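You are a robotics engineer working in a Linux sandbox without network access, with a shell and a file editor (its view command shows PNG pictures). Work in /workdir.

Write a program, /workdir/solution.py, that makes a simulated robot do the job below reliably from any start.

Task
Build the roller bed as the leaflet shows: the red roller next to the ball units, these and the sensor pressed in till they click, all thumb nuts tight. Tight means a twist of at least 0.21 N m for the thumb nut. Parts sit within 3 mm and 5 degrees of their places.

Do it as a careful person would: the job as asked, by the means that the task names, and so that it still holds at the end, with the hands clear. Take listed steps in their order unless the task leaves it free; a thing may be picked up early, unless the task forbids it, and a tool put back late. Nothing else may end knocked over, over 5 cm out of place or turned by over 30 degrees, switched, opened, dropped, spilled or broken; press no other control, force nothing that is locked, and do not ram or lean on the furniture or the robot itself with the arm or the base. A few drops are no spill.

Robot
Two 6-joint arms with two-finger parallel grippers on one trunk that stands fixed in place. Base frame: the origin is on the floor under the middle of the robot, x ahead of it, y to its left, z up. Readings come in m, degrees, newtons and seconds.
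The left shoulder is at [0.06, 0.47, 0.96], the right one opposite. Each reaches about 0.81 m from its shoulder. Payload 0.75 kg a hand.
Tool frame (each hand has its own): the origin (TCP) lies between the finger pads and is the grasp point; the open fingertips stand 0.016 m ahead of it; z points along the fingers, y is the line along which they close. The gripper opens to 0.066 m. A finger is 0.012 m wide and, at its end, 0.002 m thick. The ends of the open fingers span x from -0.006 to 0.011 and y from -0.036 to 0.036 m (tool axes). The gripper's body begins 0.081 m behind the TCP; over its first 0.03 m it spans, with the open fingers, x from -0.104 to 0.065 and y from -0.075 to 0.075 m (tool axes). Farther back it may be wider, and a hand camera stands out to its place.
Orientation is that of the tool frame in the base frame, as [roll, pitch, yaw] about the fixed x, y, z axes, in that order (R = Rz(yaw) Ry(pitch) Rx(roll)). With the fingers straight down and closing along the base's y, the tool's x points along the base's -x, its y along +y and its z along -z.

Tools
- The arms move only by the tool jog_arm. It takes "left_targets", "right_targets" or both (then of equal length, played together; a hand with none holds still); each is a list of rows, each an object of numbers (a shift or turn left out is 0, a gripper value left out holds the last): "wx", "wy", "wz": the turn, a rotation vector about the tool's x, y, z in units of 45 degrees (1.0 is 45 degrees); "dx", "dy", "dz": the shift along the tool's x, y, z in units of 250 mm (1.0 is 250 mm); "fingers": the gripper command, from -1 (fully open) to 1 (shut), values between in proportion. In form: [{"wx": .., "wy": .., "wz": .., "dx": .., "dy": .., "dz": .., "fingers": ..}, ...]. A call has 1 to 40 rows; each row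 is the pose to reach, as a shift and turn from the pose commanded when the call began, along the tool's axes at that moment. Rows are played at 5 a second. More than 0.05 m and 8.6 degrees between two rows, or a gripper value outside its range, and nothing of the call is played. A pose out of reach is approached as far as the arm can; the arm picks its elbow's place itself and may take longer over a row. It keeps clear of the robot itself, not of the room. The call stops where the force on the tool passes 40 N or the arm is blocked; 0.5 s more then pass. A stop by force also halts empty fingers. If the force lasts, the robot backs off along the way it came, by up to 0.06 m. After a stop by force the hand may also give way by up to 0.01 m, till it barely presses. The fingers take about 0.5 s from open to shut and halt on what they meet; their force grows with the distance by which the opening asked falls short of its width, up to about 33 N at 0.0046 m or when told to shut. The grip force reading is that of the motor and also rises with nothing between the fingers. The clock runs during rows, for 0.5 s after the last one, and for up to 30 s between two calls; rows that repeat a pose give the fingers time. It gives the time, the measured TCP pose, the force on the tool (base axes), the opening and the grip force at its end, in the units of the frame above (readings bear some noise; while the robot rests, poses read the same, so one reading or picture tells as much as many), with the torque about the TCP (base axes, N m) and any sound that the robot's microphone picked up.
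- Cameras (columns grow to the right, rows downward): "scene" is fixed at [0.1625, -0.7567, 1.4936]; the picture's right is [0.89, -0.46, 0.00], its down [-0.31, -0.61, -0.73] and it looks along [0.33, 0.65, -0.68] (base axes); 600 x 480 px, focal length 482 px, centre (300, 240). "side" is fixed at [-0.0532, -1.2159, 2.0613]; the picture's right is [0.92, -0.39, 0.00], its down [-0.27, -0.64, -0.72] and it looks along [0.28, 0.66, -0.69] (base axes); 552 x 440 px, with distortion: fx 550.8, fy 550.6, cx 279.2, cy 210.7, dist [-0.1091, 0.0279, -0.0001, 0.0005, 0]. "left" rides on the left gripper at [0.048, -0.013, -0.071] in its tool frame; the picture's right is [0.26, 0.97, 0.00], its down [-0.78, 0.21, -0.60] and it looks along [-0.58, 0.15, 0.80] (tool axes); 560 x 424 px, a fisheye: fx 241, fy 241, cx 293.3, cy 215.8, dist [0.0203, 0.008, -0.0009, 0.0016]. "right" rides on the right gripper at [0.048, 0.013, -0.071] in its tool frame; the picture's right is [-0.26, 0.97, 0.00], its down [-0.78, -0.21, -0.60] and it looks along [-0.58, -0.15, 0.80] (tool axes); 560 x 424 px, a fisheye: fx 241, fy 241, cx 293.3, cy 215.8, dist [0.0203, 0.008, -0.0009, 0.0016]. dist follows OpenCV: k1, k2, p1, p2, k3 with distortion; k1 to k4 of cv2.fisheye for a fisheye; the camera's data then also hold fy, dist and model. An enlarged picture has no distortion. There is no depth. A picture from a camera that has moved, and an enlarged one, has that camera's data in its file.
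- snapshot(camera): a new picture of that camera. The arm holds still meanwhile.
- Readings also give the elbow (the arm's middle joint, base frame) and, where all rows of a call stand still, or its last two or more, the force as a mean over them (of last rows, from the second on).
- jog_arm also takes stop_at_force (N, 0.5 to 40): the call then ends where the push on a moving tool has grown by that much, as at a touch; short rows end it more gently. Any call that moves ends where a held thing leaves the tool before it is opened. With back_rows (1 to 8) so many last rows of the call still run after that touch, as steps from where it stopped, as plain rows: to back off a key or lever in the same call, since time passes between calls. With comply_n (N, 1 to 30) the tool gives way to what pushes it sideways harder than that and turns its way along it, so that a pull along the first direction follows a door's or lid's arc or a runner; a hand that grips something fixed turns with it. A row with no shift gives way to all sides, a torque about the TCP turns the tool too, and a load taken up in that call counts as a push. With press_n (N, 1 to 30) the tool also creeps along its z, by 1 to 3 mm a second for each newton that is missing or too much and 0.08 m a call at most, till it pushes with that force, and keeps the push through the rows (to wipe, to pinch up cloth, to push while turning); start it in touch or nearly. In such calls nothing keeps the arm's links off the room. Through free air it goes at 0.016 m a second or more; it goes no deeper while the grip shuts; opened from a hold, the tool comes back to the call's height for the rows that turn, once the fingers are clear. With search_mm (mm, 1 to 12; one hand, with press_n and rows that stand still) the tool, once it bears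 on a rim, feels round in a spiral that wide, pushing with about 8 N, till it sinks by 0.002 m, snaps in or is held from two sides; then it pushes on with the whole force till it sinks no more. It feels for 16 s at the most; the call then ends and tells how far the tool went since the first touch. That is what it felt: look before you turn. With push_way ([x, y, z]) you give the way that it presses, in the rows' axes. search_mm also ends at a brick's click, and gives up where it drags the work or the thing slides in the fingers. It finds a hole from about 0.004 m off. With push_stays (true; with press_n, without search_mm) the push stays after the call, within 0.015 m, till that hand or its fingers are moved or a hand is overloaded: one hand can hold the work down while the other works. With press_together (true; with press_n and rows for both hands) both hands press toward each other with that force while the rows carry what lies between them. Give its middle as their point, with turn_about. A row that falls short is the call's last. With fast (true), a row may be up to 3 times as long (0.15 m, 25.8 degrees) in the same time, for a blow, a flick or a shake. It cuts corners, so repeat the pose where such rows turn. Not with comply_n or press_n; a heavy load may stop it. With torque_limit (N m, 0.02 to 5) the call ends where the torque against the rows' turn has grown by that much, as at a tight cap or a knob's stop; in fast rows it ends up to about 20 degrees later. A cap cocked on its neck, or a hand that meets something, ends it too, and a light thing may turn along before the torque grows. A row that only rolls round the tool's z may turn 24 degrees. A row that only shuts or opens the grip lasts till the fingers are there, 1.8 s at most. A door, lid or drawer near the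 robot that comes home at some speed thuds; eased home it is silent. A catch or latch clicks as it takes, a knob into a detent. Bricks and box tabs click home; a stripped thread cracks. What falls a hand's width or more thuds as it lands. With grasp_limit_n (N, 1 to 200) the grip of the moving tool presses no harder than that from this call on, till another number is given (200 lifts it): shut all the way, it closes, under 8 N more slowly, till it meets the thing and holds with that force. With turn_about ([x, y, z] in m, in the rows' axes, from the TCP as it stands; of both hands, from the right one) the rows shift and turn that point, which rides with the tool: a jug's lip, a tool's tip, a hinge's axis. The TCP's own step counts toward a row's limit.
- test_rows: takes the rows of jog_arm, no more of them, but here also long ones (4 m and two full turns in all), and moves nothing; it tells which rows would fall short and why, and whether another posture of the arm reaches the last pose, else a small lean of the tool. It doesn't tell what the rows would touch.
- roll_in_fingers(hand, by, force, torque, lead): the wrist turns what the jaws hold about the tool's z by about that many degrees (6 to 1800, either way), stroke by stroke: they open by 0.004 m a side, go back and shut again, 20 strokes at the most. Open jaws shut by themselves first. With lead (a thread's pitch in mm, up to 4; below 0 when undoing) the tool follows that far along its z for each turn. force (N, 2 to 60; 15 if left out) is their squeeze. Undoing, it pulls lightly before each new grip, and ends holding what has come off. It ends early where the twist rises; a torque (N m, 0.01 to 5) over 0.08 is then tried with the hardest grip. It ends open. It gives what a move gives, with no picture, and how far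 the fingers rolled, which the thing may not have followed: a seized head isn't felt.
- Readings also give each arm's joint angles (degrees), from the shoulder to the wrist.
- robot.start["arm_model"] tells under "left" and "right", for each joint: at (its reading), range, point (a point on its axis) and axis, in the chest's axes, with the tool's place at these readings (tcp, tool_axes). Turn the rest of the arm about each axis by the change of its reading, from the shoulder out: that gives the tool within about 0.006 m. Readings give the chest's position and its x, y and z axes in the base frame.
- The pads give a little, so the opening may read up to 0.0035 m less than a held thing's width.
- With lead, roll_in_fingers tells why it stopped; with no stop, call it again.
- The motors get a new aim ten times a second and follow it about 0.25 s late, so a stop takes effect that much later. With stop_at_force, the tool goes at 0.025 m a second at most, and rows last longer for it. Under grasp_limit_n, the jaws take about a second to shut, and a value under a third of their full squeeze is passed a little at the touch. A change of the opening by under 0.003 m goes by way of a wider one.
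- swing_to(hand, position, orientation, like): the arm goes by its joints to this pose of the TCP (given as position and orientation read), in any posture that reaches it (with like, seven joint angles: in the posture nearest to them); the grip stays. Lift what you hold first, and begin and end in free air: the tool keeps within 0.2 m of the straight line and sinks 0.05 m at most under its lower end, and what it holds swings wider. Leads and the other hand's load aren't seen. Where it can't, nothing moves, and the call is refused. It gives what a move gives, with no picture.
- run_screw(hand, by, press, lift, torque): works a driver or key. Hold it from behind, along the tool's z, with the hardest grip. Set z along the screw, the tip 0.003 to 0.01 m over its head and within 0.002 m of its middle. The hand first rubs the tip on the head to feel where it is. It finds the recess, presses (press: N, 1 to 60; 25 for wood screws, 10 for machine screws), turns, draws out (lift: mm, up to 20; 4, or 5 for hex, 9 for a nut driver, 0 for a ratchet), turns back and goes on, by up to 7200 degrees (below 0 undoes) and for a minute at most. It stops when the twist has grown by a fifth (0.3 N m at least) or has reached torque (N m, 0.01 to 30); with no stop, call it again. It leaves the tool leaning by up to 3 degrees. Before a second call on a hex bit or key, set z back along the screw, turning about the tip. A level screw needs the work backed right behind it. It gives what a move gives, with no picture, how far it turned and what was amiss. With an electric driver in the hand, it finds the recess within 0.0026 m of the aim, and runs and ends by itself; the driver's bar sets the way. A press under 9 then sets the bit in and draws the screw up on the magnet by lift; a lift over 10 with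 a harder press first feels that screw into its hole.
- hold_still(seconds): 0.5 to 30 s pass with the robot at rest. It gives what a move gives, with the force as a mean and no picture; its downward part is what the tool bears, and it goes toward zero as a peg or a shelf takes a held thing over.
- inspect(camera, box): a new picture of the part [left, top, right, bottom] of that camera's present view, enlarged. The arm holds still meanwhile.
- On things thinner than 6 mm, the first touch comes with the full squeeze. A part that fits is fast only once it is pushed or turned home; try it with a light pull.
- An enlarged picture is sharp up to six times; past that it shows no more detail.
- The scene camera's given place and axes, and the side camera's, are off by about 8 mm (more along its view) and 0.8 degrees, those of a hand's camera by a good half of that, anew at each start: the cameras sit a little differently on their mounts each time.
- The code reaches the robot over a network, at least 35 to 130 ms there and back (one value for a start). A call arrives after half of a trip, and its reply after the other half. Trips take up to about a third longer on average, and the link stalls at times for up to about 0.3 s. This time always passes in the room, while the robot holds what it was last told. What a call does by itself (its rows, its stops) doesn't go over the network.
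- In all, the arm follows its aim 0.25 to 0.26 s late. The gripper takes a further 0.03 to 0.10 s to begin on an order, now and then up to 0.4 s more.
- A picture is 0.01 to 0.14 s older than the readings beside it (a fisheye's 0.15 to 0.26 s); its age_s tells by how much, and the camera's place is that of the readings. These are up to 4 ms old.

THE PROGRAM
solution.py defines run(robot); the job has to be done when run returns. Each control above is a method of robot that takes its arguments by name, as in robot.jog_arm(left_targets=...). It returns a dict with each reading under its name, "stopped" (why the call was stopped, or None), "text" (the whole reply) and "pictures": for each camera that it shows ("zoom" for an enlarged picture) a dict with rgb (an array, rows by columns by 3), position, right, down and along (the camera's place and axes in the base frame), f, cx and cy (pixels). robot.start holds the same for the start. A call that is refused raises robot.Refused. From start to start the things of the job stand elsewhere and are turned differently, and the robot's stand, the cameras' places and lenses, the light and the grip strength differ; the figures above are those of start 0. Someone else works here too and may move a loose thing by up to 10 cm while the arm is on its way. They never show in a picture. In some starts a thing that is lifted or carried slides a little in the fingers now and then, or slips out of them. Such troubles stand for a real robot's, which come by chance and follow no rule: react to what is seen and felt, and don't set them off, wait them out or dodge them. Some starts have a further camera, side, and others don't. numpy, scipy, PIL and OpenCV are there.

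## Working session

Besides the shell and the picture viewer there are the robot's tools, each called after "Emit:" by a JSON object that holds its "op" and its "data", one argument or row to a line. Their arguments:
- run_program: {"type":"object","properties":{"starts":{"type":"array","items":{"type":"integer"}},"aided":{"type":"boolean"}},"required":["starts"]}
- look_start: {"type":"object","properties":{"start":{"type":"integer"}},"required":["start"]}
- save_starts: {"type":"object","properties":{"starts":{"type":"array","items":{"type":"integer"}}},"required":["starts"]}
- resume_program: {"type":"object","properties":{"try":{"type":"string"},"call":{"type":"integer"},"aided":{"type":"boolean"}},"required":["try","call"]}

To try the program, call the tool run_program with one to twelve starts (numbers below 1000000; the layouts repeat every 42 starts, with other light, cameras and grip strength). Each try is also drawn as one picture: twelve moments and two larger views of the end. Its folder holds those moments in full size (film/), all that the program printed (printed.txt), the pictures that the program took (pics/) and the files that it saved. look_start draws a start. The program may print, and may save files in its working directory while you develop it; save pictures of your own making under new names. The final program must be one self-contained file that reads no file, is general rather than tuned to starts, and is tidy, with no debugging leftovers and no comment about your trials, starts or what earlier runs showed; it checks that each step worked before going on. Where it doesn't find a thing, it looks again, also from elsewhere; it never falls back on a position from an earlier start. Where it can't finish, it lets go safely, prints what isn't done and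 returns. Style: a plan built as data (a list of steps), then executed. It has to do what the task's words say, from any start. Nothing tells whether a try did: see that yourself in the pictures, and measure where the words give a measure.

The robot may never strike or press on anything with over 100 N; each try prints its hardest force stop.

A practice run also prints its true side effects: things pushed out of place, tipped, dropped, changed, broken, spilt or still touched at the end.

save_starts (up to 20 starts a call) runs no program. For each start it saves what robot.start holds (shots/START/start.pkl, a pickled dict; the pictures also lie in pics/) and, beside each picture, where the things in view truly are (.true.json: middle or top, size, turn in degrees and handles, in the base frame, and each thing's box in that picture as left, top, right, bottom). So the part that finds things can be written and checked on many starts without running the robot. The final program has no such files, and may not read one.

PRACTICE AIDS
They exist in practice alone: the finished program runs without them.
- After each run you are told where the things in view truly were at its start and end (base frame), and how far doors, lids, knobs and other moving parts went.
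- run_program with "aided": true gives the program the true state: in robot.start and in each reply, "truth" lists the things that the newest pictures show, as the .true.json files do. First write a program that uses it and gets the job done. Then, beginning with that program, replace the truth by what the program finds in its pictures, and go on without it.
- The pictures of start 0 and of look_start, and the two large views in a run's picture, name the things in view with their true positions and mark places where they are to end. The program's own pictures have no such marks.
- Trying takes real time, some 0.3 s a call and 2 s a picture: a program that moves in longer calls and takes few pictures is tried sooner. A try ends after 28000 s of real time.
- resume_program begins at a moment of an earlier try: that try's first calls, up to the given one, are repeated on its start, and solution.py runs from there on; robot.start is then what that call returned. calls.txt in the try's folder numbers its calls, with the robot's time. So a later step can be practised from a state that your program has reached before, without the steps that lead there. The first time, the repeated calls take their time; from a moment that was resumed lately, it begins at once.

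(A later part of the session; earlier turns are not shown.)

```bash
cd /workdir && cat src/b_vision.py src/c_arm.py
```

```text
# ---------------------------------------------------------------- pictures

GREY, GREEN, BLUE, RED, YELLOW = range(5)
CHANNELS = np.array([[0.58, 0.58, 0.58], [-1.4, 2.8, -1.4], [1.2, 0.0, -1.2]])


class View:
    """A picture, its lens and the camera's pose (x right, y down, z along)."""

    def __init__(self, picture):
        self.rgb = np.ascontiguousarray(picture["rgb"], dtype=np.uint8)
        self.focal = np.array([picture["f"], picture.get("fy", picture["f"])], float)
        self.centre = np.array([picture["cx"], picture["cy"]], float) - 0.5
        self.model = picture.get("model")
        self.dist = picture.get("dist")
        axes = np.column_stack([picture[k] for k in ("right", "down", "along")])
        self.pose = pose(picture["position"], Rotation.from_matrix(axes).as_matrix())
        self.usable = np.ones(self.rgb.shape[:2], np.uint8)
        if self.model == "fisheye":
            self.usable[:] = 0
            cv2.circle(self.usable, tuple(int(c) for c in self.centre), int(1.12 * self.focal[0]), 1, -1)
        self._images, self._reduced = {}, {}

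    @property
    def position(self):
        return self.pose[:3, 3]

    def at_scale(self, point, scale):
        """The same view with fewer, quieter pixels: about so many for each mm at that point."""
        own = self.focal[0] * MM / max((point - self.position) @ self.pose[:3, 2], 0.03)
        if self.model == "fisheye":
            own = self.focal[0] * MM / norm(point - self.position)
        times = round(2 * own / scale) / 2
        if times <= 1:
            return self
        if times not in self._reduced:
            small = self._reduced[times] = copy.copy(self)
            size = tuple(int(n / times) for n in self.usable.shape[::-1])
            small.rgb = cv2.resize(self.rgb, size, interpolation=cv2.INTER_AREA)
            small.usable = cv2.resize(self.usable, size, interpolation=cv2.INTER_NEAREST)
            ratio = np.divide(size, self.usable.shape[::-1])
            small.focal, small.centre = self.focal * ratio, (self.centre + 0.5) * ratio - 0.5
            small._images, small._reduced = {}, {}
        return self._reduced[times]

    def paint(self, image, points, value):
        """Fills in the outline of a convex body."""
        outline = np.round(8 * np.clip(self.project(points), -3000, 3000)).astype(np.int32)
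        cv2.fillConvexPoly(image, cv2.convexHull(outline), value, shift=3)

    def _bent(self, r):
        if self.model == "fisheye":
            a = np.arctan(r)
            return a * np.polyval([*self.dist[::-1], 1.0], a * a)
        if self.model:
            r2 = np.minimum(r * r, 1.0)
            return r * (1 + self.dist[0] * r2 + self.dist[1] * r2 * r2)
        return r

    def project(self, points):
        local = (np.asarray(points) - self.position) @ self.pose[:3, :3]
        flat = local[..., :2] / np.maximum(local[..., 2:], 1e-3)
        if self.model:
            r = np.linalg.norm(flat, axis=-1, keepdims=True) + 1e-9
            flat = flat * self._bent(r) / r
        return flat * self.focal + self.centre

    def rays(self, pixels):
        flat = (np.asarray(pixels, float) - self.centre) / self.focal
        seen = np.linalg.norm(flat, axis=-1, keepdims=True) + 1e-9
        table = np.tan(np.linspace(0, 1.45, 600))
        flat = flat * np.interp(seen, self._bent(table), table) / seen
        return unit(np.concatenate([flat, np.ones_like(seen)], -1)) @ self.pose[:3, :3].T

    def on_plane(self, pixels, height):
        rays = self.rays(pixels)
        return self.position + rays * (height - self.position[2]) / np.minimum(rays[..., 2:], -1e-3)

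    def shows(self, pixels, border=3):
        h, w = self.usable.shape
        u, v = np.round(pixels[..., 0]).astype(int), np.round(pixels[..., 1]).astype(int)
        inside = (u >= border) & (v >= border) & (u < w - border) & (v < h - border)
        return inside & (self.usable[np.clip(v, 0, h - 1), np.clip(u, 0, w - 1)] > 0)

    @property
    def tints(self):
        """For each pixel, which of the colours that tell the things apart it has."""
        if "tints" not in self._images:
            light = np.log(cv2.GaussianBlur(self.rgb, (0, 0), 0.8).astype(np.float32) + 8)
            r, b = light[..., 0] - light[..., 1], light[..., 2] - light[..., 1]
            self._images["tints"] = np.select([b > 0.22, b < -0.8, r > 0.5, (r + b < -0.2) & (np.abs(b + 0.2) < 0.22)],
                                              [BLUE, YELLOW, RED, GREEN], GREY).astype(np.uint8)
        return self._images["tints"]

    def smooth(self, sigma):
        """The picture blurred, on a scale that makes shade and light count alike and brings out faint tints."""
        if sigma not in self._images:
            mixed = cv2.transform(20 * np.sqrt(self.rgb.astype(np.float32) + 15), CHANNELS)
            self._images[sigma] = cv2.GaussianBlur(mixed, (0, 0), sigma)
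        return self._images[sigma]

    def steps_across(self, pixels, normals, offsets, sigma=0.8):
        """Strength of the colour step at these offsets along each normal, averaged along the edge."""
        image = self.smooth(sigma)
        along = normals[:, ::-1] * [1.5 * sigma, -1.5 * sigma]
        line = pixels[:, None] + normals[:, None] * np.r_[offsets[0] - 1, offsets, offsets[-1] + 1][:, None]
        colour = sum(sample(image, line + k * along[:, None]) for k in (-1, 0, 1)) / 3
        return np.linalg.norm(colour[:, 2:] - colour[:, :-2], axis=-1)


def sample(image, pixels, how=cv2.INTER_LINEAR):
    pixels = pixels.astype(np.float32)
    return cv2.remap(image, pixels[..., 0], pixels[..., 1], how, borderMode=cv2.BORDER_REPLICATE)


def box_points(xs, ys, zs, spacing=14):
    """Points on the faces of a box given in mm."""
    axes = [np.linspace(a, b, 2 + int(abs(b - a) / spacing)) for a, b in (xs, ys, zs)]
    points = np.stack(np.meshgrid(*axes), -1).reshape(-1, 3)
    return points[((points == points.min(0)) | (points == points.max(0))).any(1)] * MM


class Shape:
    """Edges of a part, and the boxes and upright cylinders that can hide edges."""

    def __init__(self, spacing):
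        self.spacing = spacing * MM
        self.points, self.tangents = np.zeros((0, 3)), np.zeros((0, 3))
        self.boxes, self.cylinders, self.barrels, self.balls = [], [], [], []

    def _add(self, points, tangents):
        self.points = np.vstack([self.points, points])
        self.tangents = np.vstack([self.tangents, unit(tangents)])

    def _fractions(self, length, least=1):
        n = max(least, int(round(length / self.spacing)))
        return (np.arange(n)[:, None] + 0.5) / n

    def lines(self, *corners):
        corners = np.array(corners, float) * MM
        for a, b in zip(corners, corners[1:]):
            points = a + (b - a) * self._fractions(norm(b - a))
            self._add(points, np.tile(b - a, (len(points), 1)))

    def circle(self, r, z, x=0, y=0):
        a = 2 * np.pi * self._fractions(2 * np.pi * r * MM, 16)[:, 0]
        self._add(np.c_[x + r * np.cos(a), y + r * np.sin(a), z + 0 * a] * MM, np.c_[-np.sin(a), np.cos(a), 0 * a])

    def box(self, xs, ys, zs):
        self.boxes.append(np.sort(np.array([xs, ys, zs], float), axis=1).T * MM)

    def rectangle(self, xs, ys, z):
        self.lines(*[(xs[i], ys[j], z) for i, j in ((0, 0), (1, 0), (1, 1), (0, 1), (0, 0))])

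    def rounded(self, half_x, half_y, r, z):
        corners = [(np.sign(np.cos(middle)) * (half_x - r) + r * np.cos(a),
                    np.sign(np.sin(middle)) * (half_y - r) + r * np.sin(a), z)
                   for middle in np.arange(45, 360, 90) * DEG for a in middle + np.linspace(-45, 45, 4) * DEG]
        self.lines(*corners, corners[0])

    def cylinder(self, r, z0, z1, x=0, y=0, outline=True):
        self.cylinders.append(np.array([x, y, r, z0, z1]) * MM)
        if outline:
            self.barrels.append(self.cylinders[-1])

    def edges(self, eye):
        """Points and tangents of the fixed edges and of the outlines seen from eye."""
        points, tangents = [self.points], [self.tangents]
        for x, y, r, z0, z1 in self.barrels:
            away = np.hypot(eye[0] - x, eye[1] - y)
            if away > 1.5 * r:
                z = z0 + (z1 - z0) * self._fractions(z1 - z0, 4)[:, 0]
                for side in (-1, 1):
                    a = heading(eye[:2] - (x, y)) + side * np.arccos(r / away)
                    points.append(np.c_[0 * z + x + r * np.cos(a), 0 * z + y + r * np.sin(a), z])
                    tangents.append(np.tile(UP, (len(z), 1)))
        for z, r in self.balls:
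            sight = eye - z * UP
            a = np.linspace(0, 2 * np.pi, 24, endpoint=False)
            ring = np.c_[np.cos(a), np.sin(a), 0 * a] @ rot_between(UP, unit(sight)).T
            k = r / norm(sight)
            points.append(z * UP + r * (k * unit(sight) + np.sqrt(1 - k * k) * ring))
            tangents.append(np.cross(unit(sight), ring))
        return np.vstack(points), np.vstack(tangents)

    def hides(self, points, eye, grow=-0.3 * MM):
        """Which of the points have a solid between them and the eye."""
        way = eye - points
        way[np.abs(way) < 1e-9] = 1e-9
        hidden = np.zeros(len(points), bool)
        for low, high in self.boxes:
            a, b = (low - grow - points) / way, (high + grow - points) / way
            hidden |= np.maximum(np.minimum(a, b).max(1), 0) < np.minimum(np.maximum(a, b).min(1), 1)
        for x, y, r, z0, z1 in self.cylinders:
            flat = points[:, :2] - (x, y)
            square = (way[:, :2] ** 2).sum(1)
            mid = -(flat * way[:, :2]).sum(1) / square
            half = np.sqrt(np.maximum(mid ** 2 - ((flat ** 2).sum(1) - (r + grow) ** 2) / square, 0))
            a, b = (z0 - grow - points[:, 2]) / way[:, 2], (z1 + grow - points[:, 2]) / way[:, 2]
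            enter = np.maximum(np.maximum(np.minimum(a, b), mid - half), 0)
            hidden |= enter < np.minimum(np.minimum(np.maximum(a, b), mid + half), 1)
        return hidden

    def solids(self):
        """For each solid, points spread over its surface."""
        points = [box_points(*(np.transpose(box) / MM)) for box in self.boxes]
        for x, y, r, z0, z1 in self.cylinders:
            points.append(np.array([(x + r * np.cos(a), y + r * np.sin(a), z) for a in np.arange(16) * np.pi / 8
                                    for z in np.linspace(z0, z1, 2 + int((z1 - z0) / 0.015))]))
        return points

    def distance(self, points):
        """Distance of the points from the solids, negative inside."""
        best = np.full(len(points), np.inf)
        gaps = [np.maximum(low - points, points - high) for low, high in self.boxes]
        gaps += [np.c_[np.hypot(points[:, 0] - x, points[:, 1] - y) - r,
                       np.maximum(z0 - points[:, 2], points[:, 2] - z1)] for x, y, r, z0, z1 in self.cylinders]
        for gap in gaps:
            best = np.minimum(best, np.linalg.norm(np.maximum(gap, 0), axis=1) + np.minimum(gap.max(1), 0))
        return best


def visible_edges(view, shape, T, others=()):
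    """The edge points of a shape at pose T that the view shows: own, pixel and pixel normal."""
    eye = apply(inv(T), view.position)
    own, tangents = shape.edges(eye)
    points = apply(T, own)
    pixels = view.project(points)
    keep = np.flatnonzero(view.shows(pixels))
    keep = keep[~shape.hides(own[keep], eye)]
    for other, place in others:
        back = inv(place)
        keep = keep[~other.hides(apply(back, points[keep]), apply(back, view.position), 0.0)]
    sight = unit(points[keep] - view.position)
    tangents = tangents[keep] @ T[:3, :3].T
    along = unit(view.project(points[keep] + 1e-4 * tangents) - pixels[keep])
    across = np.abs((sight * tangents).sum(1)) < 0.97
    return own[keep][across], pixels[keep][across], (along[:, ::-1] * [1, -1])[across]


def edge_score(views, shape, T, others=(), reach=1):
    """How well the pictures bear out the shape's edges (0 to 1), and how many points were tried."""
    marks = []
    for view in views:
        _, pixels, normals = visible_edges(view, shape, T, others)
        if len(pixels):
            across = view.steps_across(pixels, normals, np.arange(-reach - 1, reach + 2))
            peaks = across[:, 1:-1] * (across[:, 1:-1] >= np.maximum(across[:, 2:], across[:, :-2]))
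            along = view.steps_across(pixels, normals[:, ::-1] * [1, -1], np.zeros(1))[:, 0]
            marks.append(np.clip((peaks.max(1) - 1.5 * along - 3) / 9, 0, 1))
    marks = np.concatenate(marks) if marks else np.zeros(0)
    return (float(marks.mean()) if len(marks) else 0.0), len(marks)


class Fit:
    """A pose found from edges; information is the inverse covariance of its twist."""

    def __init__(self, T, information, score, count):
        self.pose, self.information, self.score, self.count = T, information, score, count


def fit_edges(views, shape, guess, spread, reaches=(8, 5, 3, 2), others=(), start=None):
    """Draws the shape's edges onto colour steps. spread: the guess's six sigmas or its covariance."""
    spread = np.asarray(spread, float)
    prior = np.diag(spread ** -2) if spread.ndim == 1 else np.linalg.inv(spread)
    T, information = guess if start is None else start, np.zeros((6, 6))
    for reach in reaches:
        rows, places, strengths = [], [], []
        offsets = np.arange(-reach - 1, reach + 2)
        for view in views:
            own, pixels, normals = visible_edges(view, shape, T, others)
            if not len(own):
                continue
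            g = view.steps_across(pixels, normals, offsets)
            before, here, after = g[:, :-2], g[:, 1:-1], g[:, 2:]
            peak = (here >= before) & (here > after)
            places.append(offsets[1:-1] + peak * 0.5 * (after - before) / np.maximum(2 * here - before - after, 1e-3))
            strengths.append(peak * np.clip(here - 3, 0, None) / (here + 12))
            points = apply(T, own)
            slope = np.stack([((view.project(points + 1e-5 * e) - pixels) * normals).sum(1) / 1e-5
                              for e in np.eye(3)], 1)
            rows.append(np.c_[slope, np.cross(points - T[:3, 3], slope)])
        if not rows:
            break
        J, places, strengths = np.vstack(rows), np.vstack(places), np.vstack(strengths)
        step, drift = np.zeros(6), twist_between(guess, T)
        noise = 0.5 * (1 + len(J) / 60)
        for sigma in np.maximum(np.array([0.7, 0.55, 0.4, 0.3, 0.25]) * reach, 0.7):
            weight = strengths * np.exp(-0.5 * ((places - (J @ step)[:, None]) / sigma) ** 2)
            total = weight.sum(1)
            aim = (weight * places).sum(1) / (total + 1e-9)
            trust = total / (total + 0.25) / noise
            information = (J.T * trust) @ J
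            step = np.linalg.solve(information + prior, (J.T * trust) @ aim - prior @ drift)
        T = nudged(T, step)
    return Fit(T, information, *edge_score(views, shape, T, others))


def search_edges(view, shape, poses, shifts, blur=2.5):
< truncated lines 300-321 >
...s[marks.argmax()])))
    return [T for _, T in sorted(found, key=lambda item: -item[0])]


def grid(half_x, half_y, step):
    return np.array([(x, y, 0) for x in np.arange(-half_x, half_x + 1e-9, step)
                     for y in np.arange(-half_y, half_y + 1e-9, step)])


# ---------------------------------------------------------------- arms

UPPER_ARM = np.array([0.05955, 0.0, 0.3])
FOREARM = 0.3
WRIST_TO_TCP = 0.1997
JOINT_LOW = np.array([-100, -100, 18, -170, 10, -173]) * DEG
JOINT_HIGH = np.array([170, 68.5, 170, 170, 123, 173]) * DEG
PLAY = np.array([0.14, 0.3, 0.42, 0.18, 0.25, 0.18]) * DEG   # how far friction keeps a joint behind its command
LOADED_PLAY = np.array([0.0, 0.07, 0.0, 0.0, 0.0, 0.0]) * DEG
SAG = np.array([0.0, 0.15, 0.14, 0.0, 0.0, 0.0]) * DEG       # droop for each N m of the arm's own weight
STIFFNESS = np.array([78.0, 255, 227, 50, 120, 10.4])        # N m per radian
FULL_OPENING = 0.066
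ROW_TIME = 0.2
LAST_RESORT = 30                                             # added to the cost of a pose that leaves little leeway
DOWN = rot_y(np.pi)
PAD = np.array([3.8, 0.0, 12.5]) * MM                        # where the fingertips pinch, in the tool frame


class Trouble(Exception):
    """A step did not work out."""


class Arm:
    """One arm. Its joint angles q are true ones: the readings plus the offsets found by calibration."""

    def __init__(self, robot, hand):
        self.robot, self.hand = robot, hand
        start = robot.start
        self.side = 1 if hand == "left" else -1
        self.signs = np.array([-self.side, 1, 1, -self.side, 1, -self.side])
        self.shoulder = np.round(np.add(start["chest position"], start["arm_model"][hand]["point"][1]), 3)
        self.offsets = np.zeros(6)
        self.drift = np.zeros(3)
        self.load, self.tip = 0.0, PAD
        self.heard_click = False
        self.take(start)
        self.lens = View(start["pictures"][hand])
        self.mount = self.given_mount = inv(self.forward(self.read)) @ self.lens.pose
        self.command, self.anchored = self.forward(self.read), False

    def chain(self, q):
        """The tool's pose, and a point on and the direction of each joint's axis."""
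        waist = rot_z(q[0])
        fore = waist @ rot_y(q[1] + q[2])
        wrist = fore @ rot_z(q[3]) @ rot_y(q[4])
        elbow = self.shoulder + waist @ rot_y(q[1]) @ UPPER_ARM
        centre = elbow + fore[:, 2] * FOREARM
        tool = pose(centre + wrist[:, 2] * WRIST_TO_TCP, wrist @ rot_z(q[5]))
        points = np.array([self.shoulder, self.shoulder, elbow, centre, centre, centre])
        return tool, points, np.array([UP, waist[:, 1], waist[:, 1], fore[:, 2], wrist[:, 1], wrist[:, 2]])

    def forward(self, q):
        return self.chain(q)[0]

    def jacobian(self, q, point=None):
        tool, points, axes = self.chain(q)
        return np.vstack([np.cross(axes, (tool[:3, 3] if point is None else point) - points).T, axes.T])

    def weight_torques(self, q):
        tool, points, axes = self.chain(q)
        torques = np.zeros(6)
        for mass, centre, n in ((0.8, 0.3 * points[1] + 0.7 * points[2], 2),
                                (0.75, 0.4 * points[2] + 0.6 * points[3], 3),
                                (0.75, apply(tool, (-0.012, 0, -0.11)), 6)):
            lever = centre - points[:n]
            torques[:n] += 9.81 * mass * (lever[:, 0] * axes[:n, 1] - lever[:, 1] * axes[:n, 0])
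        return torques

    def solve_all(self, poses):
        """The joint angles for each of many tool poses; not-a-number where one is out of reach."""
        x, y, z = (poses[:, :3, 3] - poses[:, :3, 2] * WRIST_TO_TCP - self.shoulder).T
        upper, crook = norm(UPPER_ARM), np.arctan2(UPPER_ARM[0], UPPER_ARM[2])
        cosine = np.clip((x * x + y * y + z * z - upper ** 2 - FOREARM ** 2) / (2 * upper * FOREARM), -1, 1)
        waist, bend = np.arctan2(y, x), np.arccos(cosine)
        lean = np.arctan2(np.hypot(x, y), z) - np.arctan2(FOREARM * np.sin(bend), upper + FOREARM * cosine)
        c, s, cf, sf = np.cos(waist), np.sin(waist), np.cos(lean + bend), np.sin(lean + bend)
        M = np.array([[c * cf, s * cf, -sf], [-s, c, 0 * c], [c * sf, s * sf, cf]]).transpose(2, 0, 1) @ poses[:, :3, :3]
        q = np.column_stack([waist, lean - crook, bend + crook, np.arctan2(M[:, 1, 2], M[:, 0, 2]),
                             np.arccos(np.clip(M[:, 2, 2], -1, 1)), np.arctan2(M[:, 2, 1], -M[:, 2, 0])])
        q[np.any((q - self.offsets < JOINT_LOW) | (q - self.offsets > JOINT_HIGH), axis=1)] = np.nan
        return q

    def solve(self, T):
        q = self.solve_all(T[None])[0]
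        return None if np.isnan(q[0]) else q

    def strain(self, poses):
        """How awkward each pose is for the arm; infinite where too little leeway is left."""
        q = self.solve_all(poses) / DEG
        with np.errstate(invalid="ignore"):
            excess = np.column_stack([(q[:, 1] - 57) / 9, (50 - q[:, 2]) / 20, (q[:, 2] - 140) / 20,
                                      (np.abs(q[:, 3]) - 100) / 55, (45 - q[:, 4]) / 25, (q[:, 4] - 100) / 16,
                                      (np.abs(q[:, 5]) - 125) / 40])
            cost = (np.maximum(excess, 0) ** 2).sum(1) + np.abs(q[:, 3]) / 250 + np.abs(q[:, 5]) / 400
            return np.where(excess.max(1) < 1.15, cost + LAST_RESORT * (excess.max(1) > 1), np.inf)

    def take(self, reply):
        """Notes a reply's readings; the pose read sharpens the rounded joint angles."""
        def reading(name):
            return reply[f"{self.hand}_{name}"]
        rough = np.delete(reading("joint angles"), 2) * self.signs * DEG
        seen = pose(reading("position"), Rotation.from_euler("xyz", reading("orientation"), degrees=True).as_matrix())
        weights = np.repeat([6.0, 1.0], 3)
        A = np.vstack([self.jacobian(rough) * weights[:, None], np.eye(6)])
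        gap = twist_between(self.forward(rough), seen) * weights
        self.read = rough + np.linalg.lstsq(A, np.r_[gap, np.zeros(6)], rcond=None)[0]
        self.opening = reading("opening")
        self.force = np.array(reply.get(f"{self.hand}_mean force", reading("wrist_force")), float)
        self.torque = np.array(reading("torque"), float)
        self.reply = reply
        self.heard_click |= "snap" in reply["text"]

    @property
    def q(self):
        return self.read + self.offsets

    @property
    def tool(self):
        return self.forward(self.q)

    def aim(self, q, push=None):
        """The command under which the joints rest at q free of friction, pushing with a wrench at the TCP."""
        wrench = np.r_[0, 0, self.load, 0, 0, 0] + (0 if push is None else push)
        return q - self.offsets - SAG * self.weight_torques(q) + self.jacobian(q).T @ wrench / STIFFNESS

    def joints_for(self, T):
        q = self.solve(T)
        if q is None:
            dbg("unreachable", T[:3, 3], T[:3, 2], self.q / DEG)
            raise Trouble(f"a pose is out of the {self.hand} arm's reach")
        return q

    def along(self, path, opening=None, push=None, rest=1):
        """Commands that lead the joints along a path, ahead of their friction, and leave them relaxed."""
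        commands, last, lead = [], self.q, np.zeros(6)
        for q in path:
            lead = np.clip(lead + (q - last) / (0.06 * DEG), -1, 1)
            commands.append((self.aim(q, push) + lead * (PLAY + LOADED_PLAY * abs(self.weight_torques(q))), opening))
            last = q
        return commands + [commands[-1]] * rest + [(self.aim(last, push), opening)] * (rest > 0)

    def line(self, T, steps, begin=None):
        """Joint angles along the straight way to a pose."""
        begin = self.tool if begin is None else begin
        way = twist_between(begin, T)
        return [self.joints_for(nudged(begin, way * k / steps)) for k in range(1, steps + 1)]

    def steps_to(self, T, speed):
        way = twist_between(self.tool, T)
        return int(max(norm(way[:3]) / (speed * ROW_TIME), norm(way[3:]) / (7 * DEG))) + 1

    def miss(self, T):
        """How far the tip, the point of the hand or its load that matters, is from where this pose puts it."""
        return apply(T, self.tip) - apply(self.tool, self.tip)

    def anchor(self):
        """Makes the commanded pose known again after a stop. The hand has to be in free air."""
        if not self.anchored:
            self.swing(self.aim(self.q))

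    def swing(self, joints):
        T = self.forward(joints)
        self.take(self.robot.swing_to(
            hand=self.hand, position=T[:3, 3].tolist(), like=np.insert(joints * self.signs / DEG, 2, 0).tolist(),
            orientation=Rotation.from_matrix(T[:3, :3]).as_euler("xyz", degrees=True).tolist()))
        self.anchored, self.drift = not self.reply["stopped"], np.zeros(3)
        self.command = T if self.anchored else self.forward(self.read)

    def look(self, at=None, radius=0.05):
        """A picture of the hand camera; with at, an enlarged one of that radius round that point."""
        camera = self.tool @ self.mount
        if at is None:
            picture = self.robot.snapshot(camera=self.hand)["pictures"][self.hand]
        else:
            self.lens.pose = camera
            half = np.clip(self.lens.focal[0] * np.arctan2(radius, norm(at - camera[:3, 3])), 45, 150)
            size = np.array(self.lens.usable.shape[::-1])
            middle = np.clip(self.lens.project(at), half, size - half)
            box = [int(v) for v in np.r_[middle - half, middle + half]]
            picture = self.robot.inspect(camera=self.hand, box=box)["pictures"]["zoom"]
        view = View(picture)
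        view.pose, view.read = camera, self.read
        for piece in finger_pieces(self.opening, 1.0):
            view.paint(view.usable, apply(self.tool, piece), 0)
        return view


def play(commands, **options):
    """Plays lists of (joint command, opening), one for each arm, as rows. Returns why it was stopped."""
    arms = list(commands)
    most = (25.5 if options.get("fast") else 8.55) * DEG
    rows, last = [], [arm.command for arm in arms]
    for stage in zip(*commands.values()):
        goals = [shifted(arm.forward(joints), arm.drift) for arm, (joints, _) in zip(arms, stage)]
        ways = [twist_between(a, b) for a, b in zip(last, goals)]
        n = int(max(max(norm(way[:3]) / 0.048, norm(way[3:]) / (0.96 * most)) for way in ways)) + 1
        rows += [[(nudged(a, way * k / n), opening) for a, way, (_, opening) in zip(last, ways, stage)]
                 for k in range(1, n + 1)]
        last = goals
    while rows:
        moves = np.array([[twist_between(np.eye(4), inv(arm.command) @ goal) for arm, (goal, _) in zip(arms, row)]
                          for row in rows[:40]])
        jumps = np.linalg.norm(np.diff(moves[:, :, 3:], axis=0), axis=2).max(1, initial=0) > most
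        count = 1 + int(np.argmax(np.r_[jumps, True]))
        targets = {f"{arm.hand}_targets": [as_row(moves[k, i], rows[k][i][1]) for k in range(count)]
                   for i, arm in enumerate(arms)}
        reply = arms[0].robot.jog_arm(**targets, **options)
        for arm, (goal, _) in zip(arms, rows[count - 1]):
            arm.take(reply)
            arm.command = goal
            if reply["stopped"]:
                arm.command, arm.drift, arm.anchored = arm.forward(arm.read), np.zeros(3), False
        if reply["stopped"]:
            return reply["stopped"]
        rows = rows[count:]
    return None


def as_row(move, opening):
    row = dict(zip(("dx", "dy", "dz", "wx", "wy", "wz"), np.r_[move[:3] / 0.25, move[3:] / (45 * DEG)].tolist()))
    if opening is not None:
        row["fingers"] = float(np.clip(1 - 2 * opening / FULL_OPENING, -1, 1))
    return row


def move(commands, **options):
    stopped = play(commands, **options)
    if stopped:
        raise Trouble(stopped)


def glide(goals, speed=0.05, opening=None, push=None, rest=2):
    """Moves each tool straight to its goal."""
    steps = max(arm.steps_to(T, speed) for arm, T in goals.items())
    move({arm: arm.along(arm.line(T, steps), opening, push, rest) for arm, T in goals.items()})


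def set_fingers(arms, opening, rows=3, **options):
    move({arm: [(arm.aim(arm.q), opening)] * rows for arm in arms}, **options)


def settle(goals, across=0.6 * MM, upward=1.5 * MM, tries=6):
    """Corrects arms in free air till each tip is read that near its goal."""
    for _ in range(tries):
        commands = {}
        for arm, T in goals.items():
            miss = arm.miss(T)
            if norm(miss[:2]) > across or abs(miss[2]) > upward:
                arm.drift = np.clip(arm.drift + 0.3 * miss, -4 * MM, 4 * MM)
                commands[arm] = arm.along([arm.joints_for(T)], rest=2)
        if not commands:
            break
        move(commands)


def hull_points(corners, n=6):
    """Points on all lines between the corners of a convex body, in metres."""
    corners = np.array(corners, float) * MM
    i, j = np.triu_indices(len(corners), 1)
    return (corners[i] + (corners[j] - corners[i]) * np.linspace(0, 1, n)[:, None, None]).reshape(-1, 3)


# A finger's sections from the tip back, in mm of the tool frame: z, x from and to, y beyond half the opening.
FINGER = [(16, -1.1, 8.7, 0.1, 1.9), (-5, -8.7, 13, 2.2, 10.8), (-25, -16, 17, 4.2, 19.7),
          (-42, -22.3, 21, 6, 24), (-50, -26, 28, 6.5, 25), (-60, -26, 28, 6.5, 25), (-81, -22, 18, 7, 26)]


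def finger_pieces(opening, grow=0.0):
    return [hull_points([(x, side * (opening / MM / 2 + y), z + grow) for z, x0, x1, y0, y1 in pair
                         for x in (x0 - grow, x1 + grow) for y in (y0 - grow, y1 + grow)], 4)
            for side in (-1, 1) for pair in zip(FINGER, FINGER[1:])]


def finger_outline(opening):
    shape = Shape(2)
    for side in (-1, 1):
        inner = [(x0, side * (opening / MM / 2 + y0), z) for z, x0, _, y0, _ in FINGER[:4]]
        outer = [(x1, side * (opening / MM / 2 + y1), z) for z, _, x1, _, y1 in FINGER[:3]]
        shape.lines((outer[0][0], *inner[0][1:]), *inner)
        shape.lines(*outer)
    return shape


@functools.lru_cache(maxsize=None)
def hand_points(opening_mm):
    """Points on the hand in the tool frame, and the berth that each is given."""
    table = np.array(FINGER[::-1])
    fingers = []
    for z in np.r_[16:-14:-3, -14:-82:-8]:
        x0, x1, y0, y1 = (np.interp(z, table[:, 0], table[:, k]) for k in range(1, 5))
        fingers += [(x, side * (opening_mm / 2 + y), z) for x in np.linspace(x0, x1, 3 if z > 5 else 5)
                    for y in (y0, y1) for side in (-1, 1)]
    body = np.vstack([box_points((-30, 25), (-75, 75), (-110, -81), 20), box_points((40, 65), (-27, 27), (-92, -66)),
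                      box_points((-115, 20), (-22, 22), (-150, -100), 25),
                      box_points((-35, 35), (-35, 35), (-235, -150), 40)])
    fingers = np.array(fingers) * MM
    return np.vstack([fingers, body]), np.r_[0.03 * (0.016 - fingers[:, 2]), np.full(len(body), 3 * MM)]
```

```bash
cd /workdir && sed -n 298,324p src/b_vision.py; cat src/d_shapes.py src/e_calib.py
```

```text
def search_edges(view, shape, poses, shifts, blur=2.5):
    """For each pose, the shift at which most of its edges meet edges of like direction; best first."""
    image = view.smooth(0.8)
    gx, gy = cv2.Sobel(image, cv2.CV_32F, 1, 0) / 4, cv2.Sobel(image, cv2.CV_32F, 0, 1) / 4
    xx, xy, yy = (gx * gx).sum(2), (gx * gy).sum(2), (gy * gy).sum(2)
    strength = np.log(np.sqrt(xx + yy) + 4)
    strength = np.clip((strength - cv2.GaussianBlur(strength, (0, 0), 2) - 0.08) / 0.25, 0, 1) * view.usable
    angle = 0.5 * np.arctan2(2 * xy, xx - yy)
    maps = np.array([cv2.GaussianBlur(strength * np.square(np.square(np.square(np.cos(angle - a)))), (0, 0), blur)
                     for a in np.float32(np.arange(8) * np.pi / 8)])
    maps = np.pad((maps - 0.5 * np.roll(maps, 4, 0))[:, 1:-1, 1:-1], ((0, 0), (1, 1), (1, 1)))
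    found = []
    for T in poses:
        eye = apply(inv(T), view.position)
        own, tangents = shape.edges(eye)
        keep = np.flatnonzero(~shape.hides(own, eye))
        keep = keep[::1 + len(keep) // 300]
        points = apply(T, own[keep])
        along = view.project(points + 1e-4 * tangents[keep] @ T[:3, :3].T) - view.project(points)
        kind = np.round(np.arctan2(-along[:, 0], along[:, 1]) / np.pi * 8).astype(int) % 8
        pixels = np.clip(np.round(view.project(points + shifts[:, None])), 0, np.array(maps.shape[:0:-1]) - 1)
        marks = maps[kind, pixels[..., 1].astype(int), pixels[..., 0].astype(int)].mean(1)
        found.append((marks.max(), shifted(T, shifts[marks.argmax()])))
    return [T for _, T in sorted(found, key=lambda item: -item[0])]


# ---------------------------------------------------------------- the parts (mm; the frame's x points at its block)

SLOTS = [84, 32, -20, -72, -124]
STUD_X, STUD_Y, STUD_TOP = 150, 72, 72
WALL_TOP, BLOCK_TOP, HOLE_X, HOLE_Y = 45, 34, 140, 36
STEM, AXLE_HEIGHT, RAIL_HEIGHT = 10, 38, 14
NUT_SEAT, THREAD, LOBES = WALL_TOP + RAIL_HEIGHT, 6, 8


def frame_shape():
    shape = Shape(5)
    shape.box((-180, 180), (-95, 95), (0, 6))
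    shape.rectangle((-180, 180), (-95, 95), 6)
    shape.box((112, 168), (-61, 61), (6, BLOCK_TOP))
    for x in (112, 168):
        for z in (6, BLOCK_TOP):
            shape.lines((x, -61, z), (x, 61, z))
    ends = [-170] + [x + side * 4.5 for x in SLOTS[::-1] for side in (-1, 1)] + [170]
    for side in (-1, 1):
        ys = (side * 61, side * 83)
        shape.box((-170, 170), ys, (6, BLOCK_TOP))
        shape.rectangle((-170, 170), ys, 6)
        for x in (-170, 170):
            for y in ys:
                shape.lines((x, y, 6), (x, y, BLOCK_TOP))
        for a, b in zip(ends[::2], ends[1::2]):
            shape.box((a, b), ys, (BLOCK_TOP - 1, WALL_TOP - 1.8))
            shape.box((a + 1.7, b - 1.7), ys, (BLOCK_TOP, WALL_TOP))
            shape.rectangle((a + 1.7, b - 1.7), ys, WALL_TOP)
            for x in (a, b):
                shape.lines((x, ys[0], BLOCK_TOP), (x, ys[0], WALL_TOP - 1.8), (x, ys[1], WALL_TOP - 1.8),
                            (x, ys[1], BLOCK_TOP))
        for x in SLOTS:
            shape.rectangle((x - 4.5, x + 4.5), ys, BLOCK_TOP)
        for x in (-STUD_X, STUD_X):
            shape.cylinder(2.7, WALL_TOP, STUD_TOP, x, side * STUD_Y)
            shape.circle(2.2, STUD_TOP, x, side * STUD_Y)
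    shape.spacing = 1.5 * MM
    for y, r in ((-HOLE_Y, 9.2), (0, 6.1), (HOLE_Y, 9.2)):
        shape.circle(r, BLOCK_TOP, HOLE_X, y)
    return shape


def nut_shape():
    shape = Shape(1.2)
    a = np.linspace(0, 2 * np.pi, 65)
    r = 13.13 + 0.87 * np.cos(LOBES * a)
    for z in (4.25, 17):
        shape.lines(*np.c_[r * np.cos(a), r * np.sin(a), z + 0 * a])
    shape.cylinder(13.1, 4.25, 17, outline=False)
    shape.cylinder(8.6, 0, 4.25)
    for r, z in ((3.3, 17), (3.3, 0), (8.6, 0.4), (8.6, 4.2)):
        shape.circle(r, z)
    return shape


def sensor_shape():
    shape = Shape(1.2)
    shape.cylinder(9, 10, 25.3)
    shape.cylinder(6, 0, 10)
    for r, z in ((5, 0), (6, 9.95), (9, 10), (9, 25.3), (8.1, 26.1), (4.95, 26.4)):
        shape.circle(r, z)
    return shape


def ball_unit_shape():
    shape = Shape(1.2)
    shape.cylinder(12, 10, 19.85)
    shape.cylinder(9, 1, 10)
    for r, z0, z1 in ((8, 0, 1), (7.85, 19.85, 22.6), (5, 22.6, 28.6)):
        shape.cylinder(r, z0, z1, outline=False)
    for r, z in ((8, 0), (9, 9.95), (12, 10), (12, 19.85), (7.85, 22.6)):
        shape.circle(r, z)
    shape.balls.append((22.3 * MM, 7.7 * MM))
    return shape


def roller_shape():
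    shape = Shape(2.5)
    shape.cylinder(16, -59.2, 59.2)
    for side in (-1, 1):
        shape.cylinder(3.8, *sorted((side * 59.2, side * 75.3)))
        for r, z in ((16, 59.2), (14.4, 60.2), (3.8, 60.6), (3, 76)):
            shape.circle(r, side * z)
    return shape


def rail_shape():
    shape = Shape(3)
    shape.box((-162, 162), (-10, 10), (0, 14))
    shape.box((-165, 165), (-7, 7), (0, 14))
    for z in (0.2, 13.8):
        shape.rounded(165, 10, 4, z)
    for x in (-STUD_X, STUD_X):
        shape.circle(3.5, 14, x)
    return shape


def board_shape():
    shape = Shape(5)
    shape.box((-101, 101), (-70, 70), (0, 16))
    shape.box((-105, 105), (-66, 66), (0, 16))
    for z in (0, 16):
        shape.rounded(105, 70, 8, z)
    for x, r in ((-60, 10), (0, 7), (60, 10)):
        shape.circle(r, 16, x, 35)
    return shape


def rest_shape():
    shape = Shape(5)
    shape.box((-122.5, 122.5), (-65, 65), (0, 5))
    shape.rounded(122.5, 65, 8, 5)
    for side in (-1, 1):
        for x in np.arange(-125, 126, 50):
            shape.box(np.clip((x - 12, x + 12), -117, 117), (side * 38, side * 50), (5, 11))
    return shape


def leaflet_shape():
    """The origin is the middle of its front foot; x points to its back."""
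    shape = Shape(8)
    shape.lines((0, -210, 1), (0, 210, 1), (125, 210, 265), (125, -210, 265), (0, -210, 1))
    for k in range(12):
        shape.box((125 * (k + 1) / 12, 193), (-210, 210), (265 * k / 12, 265 * (k + 1) / 12))
    return shape


def backdrop_shape():
    """The wall behind the bench with its bins, from the middle of the frame and with a margin."""
    shape = Shape(8)
    shape.box((380, 420), (-900, 900), (0, 700))
    shape.box((260, 420), (-900, 900), (180, 700))
    return shape


def deck_shape():
    """The deck that the arms stand on, from the robot's origin and with a margin."""
    shape = Shape(8)
    shape.box((60, 183), (-620, 620), (700, 838))
    return shape


class Kind:
    """A sort of thing: its shape, how many there are, the colour and width of its first solid, and its weight."""

    def __init__(self, name, shape, count=1, colour=GREY, width=0.0, weight=0.0):
        self.name, self.shape, self.count, self.colour = name, shape, count, colour
        self.width, self.weight = width * MM, weight
        self.solids = shape.solids()
        self.skin = np.vstack(self.solids)
        self.low, self.high = self.skin.min(0), self.skin.max(0)
        self.middle = (self.low + self.high) / 2
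        self.radius = float(np.linalg.norm(self.skin - self.middle, axis=1).max())


FRAME = Kind("frame", frame_shape())
BOARD = Kind("board", board_shape())
REST = Kind("roller rest", rest_shape())
LEAFLET = Kind("leaflet", leaflet_shape())
BACKDROP = Kind("backdrop", backdrop_shape())
DECK = Kind("deck", deck_shape())
SENSOR = Kind("sensor", sensor_shape(), 1, YELLOW, 18, 0.2)
BALL_UNIT = Kind("ball unit", ball_unit_shape(), 2, GREY, 24, 0.5)
NUT = Kind("thumb nut", nut_shape(), 4, BLUE, 27, 0.2)
RED_ROLLER = Kind("red roller", roller_shape(), 1, RED, 31.5, 1.5)
STEEL_ROLLER = Kind("steel roller", RED_ROLLER.shape, 4, GREY, 31.5, 1.5)
RAIL = Kind("guide rail", rail_shape(), 2, GREY, 20, 1.0)
PEGS, ROLLERS = (SENSOR, BALL_UNIT), (RED_ROLLER, STEEL_ROLLER)
SMALL = (NUT, *PEGS)


class Thing:
    def __init__(self, kind, T):
        self.kind, self.pose, self.built_in, self.tries = kind, T, False, 0

    @property
    def middle(self):
        return apply(self.pose, self.kind.middle)

    def distance(self, points, within=0.03):
        """The points' distances from the thing, as far as they are under the given one."""
        own, distances = apply(inv(self.pose), points), np.full(len(points), within)
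        near = np.all((own > self.kind.low - within) & (own < self.kind.high + within), axis=1)
        if near.any():
            distances[near] = np.minimum(self.kind.shape.distance(own[near]), within)
        return distances


# ---------------------------------------------------------------- calibration

class Calibration:
    """The frame's place and both arms' joint offsets and camera mounts, from hand pictures of the frame."""

    ARM_SPREAD = np.r_[np.array([0.7, 0.7, 0.7, 2.5, 2.5, 2.5]) * DEG, [3.5 * MM] * 3, [0.45 * DEG] * 3]

    def __init__(self, arms):
        self.arms = list(arms)
        self.origin = self.frame = np.eye(4)
        self.values = np.zeros(4 + 12 * len(self.arms))
        self.spread = np.r_[0.2, 0.2, 2 * MM, 0.3, np.tile(self.ARM_SPREAD, len(self.arms))]
        self.covariance = np.diag(self.spread ** 2)
        self.sightings = []

    def begin(self, T):
        self.origin = self.frame = pose((*T[:2, 3], BENCH), rot_z(heading(T[:, 0])))

    def slopes(self, arm, read, of_frame):
        """The camera's pose, that of the frame or tool, and how the values move it as the camera sees it."""
        q = read + arm.offsets
        tool = arm.forward(q)
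        camera, target = tool @ arm.mount, self.frame if of_frame else tool
        J, first = np.zeros((6, len(self.values))), 4 + 12 * self.arms.index(arm)
        if of_frame:
            J[[0, 1, 2, 5], [0, 1, 2, 3]] = 1
            J[:, first:first + 6] = -arm.jacobian(q, target[:3, 3])
        J[:3, first + 6:first + 9] = J[3:, first + 9:first + 12] = -tool[:3, :3]
        J[:3, first + 9:first + 12] = -np.cross(tool[:3, :3].T, target[:3, 3] - camera[:3, 3]).T
        return camera, target, J

    def add(self, arm, view, fit, of_frame=True):
        floor = np.repeat([0.25 * MM, 0.08 * DEG] if of_frame else [0.3 * MM, 0.5 * DEG], 3)
        weight = np.linalg.inv(np.linalg.inv(fit.information + np.eye(6)) + np.diag(floor ** 2))
        self.sightings.append((arm, view.read, of_frame, view.pose, fit.pose, weight))
        self.solve(3 if len(self.sightings) > 20 else 6)

    def review(self, pictures):
        """Fits the frame anew in the pictures that were taken while little was known."""
        for arm, view in pictures:
            self.sightings = [sighting for sighting in self.sightings if sighting[1] is not view.read]
            self.sight_frame(arm, view)

    def solve(self, laps):
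        for lap in range(laps):
            H, b = np.diag(self.spread ** -2), -self.values / self.spread ** 2
            self.misfits = []
            for arm, read, of_frame, assumed, seen, weight in self.sightings:
                camera, target, J = self.slopes(arm, read, of_frame)
                back = assumed @ inv(camera)
                J = np.kron(np.eye(2), back[:3, :3]) @ J
                gap = twist_between(back @ target, seen)
                self.misfits.append(gap @ weight @ gap)
                trust = weight / (1 + self.misfits[-1] / (15 if lap else 1000))
                H, b = H + J.T @ trust @ J, b + J.T @ trust @ gap
            self.covariance = np.linalg.inv(H)
            self.values = self.values + self.covariance @ b
            self.frame = nudged(self.origin, np.r_[self.values[:3], 0, 0, self.values[3]])
            for arm, own in zip(self.arms, self.values[4:].reshape(-1, 12)):
                arm.offsets, arm.mount = own[:6], nudged(arm.given_mount, own[6:])

    def sight_frame(self, arm, view, others=()):
        """Fits the frame in a hand picture and learns from it. Tells whether it was seen well."""
        view.pose, _, J = self.slopes(arm, view.read, True)
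        spread = 4 * J @ self.covariance @ J.T + np.diag(np.repeat([1.0 * MM, 0.3 * DEG], 3) ** 2)
        doubt = np.sqrt(spread[0, 0] + spread[1, 1])
        if doubt < 4 * MM:
            fit = fit_edges([view], FRAME.shape, self.frame, spread, (5, 3, 2, 2), others)
        else:
            turned = [self.frame @ pose(turn=rot_z(a * DEG)) for a in np.linspace(-1, 1, 7) * min(8, 200 * doubt)]
            half = min(0.05, 1.2 * doubt)
            fits = [fit_edges([view], FRAME.shape, self.frame, spread, (10, 7, 5, 4, 3, 2, 2), others, start)
                    for start in search_edges(view, FRAME.shape, turned, grid(half, half, 0.004))[:2] + [self.frame]]
            fit = max(fits, key=lambda fit: fit.score)
        good = fit.score > 0.5 and fit.count > 120
        if good:
            self.add(arm, view, fit)
            view.pose = self.slopes(arm, view.read, True)[0]
        dbg("sight", arm.hand, "doubt %.1f score %.2f n %d" % (doubt / MM, fit.score, fit.count), np.round(self.misfits[-1:]))
        return good

    def sight_fingers(self, arm, view):
        view.pose = arm.tool @ arm.mount
        fit = fit_edges([view], finger_outline(arm.opening), arm.tool, [4 * MM] * 3 + [0.5 * DEG] * 3,
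                        (24, 16, 10, 6, 3, 2))
        dbg("fingers", arm.hand, fit.score, twist_between(arm.tool, fit.pose) * 1000)
        if fit.score > 0.85:
            self.add(arm, view, fit, of_frame=False)
```

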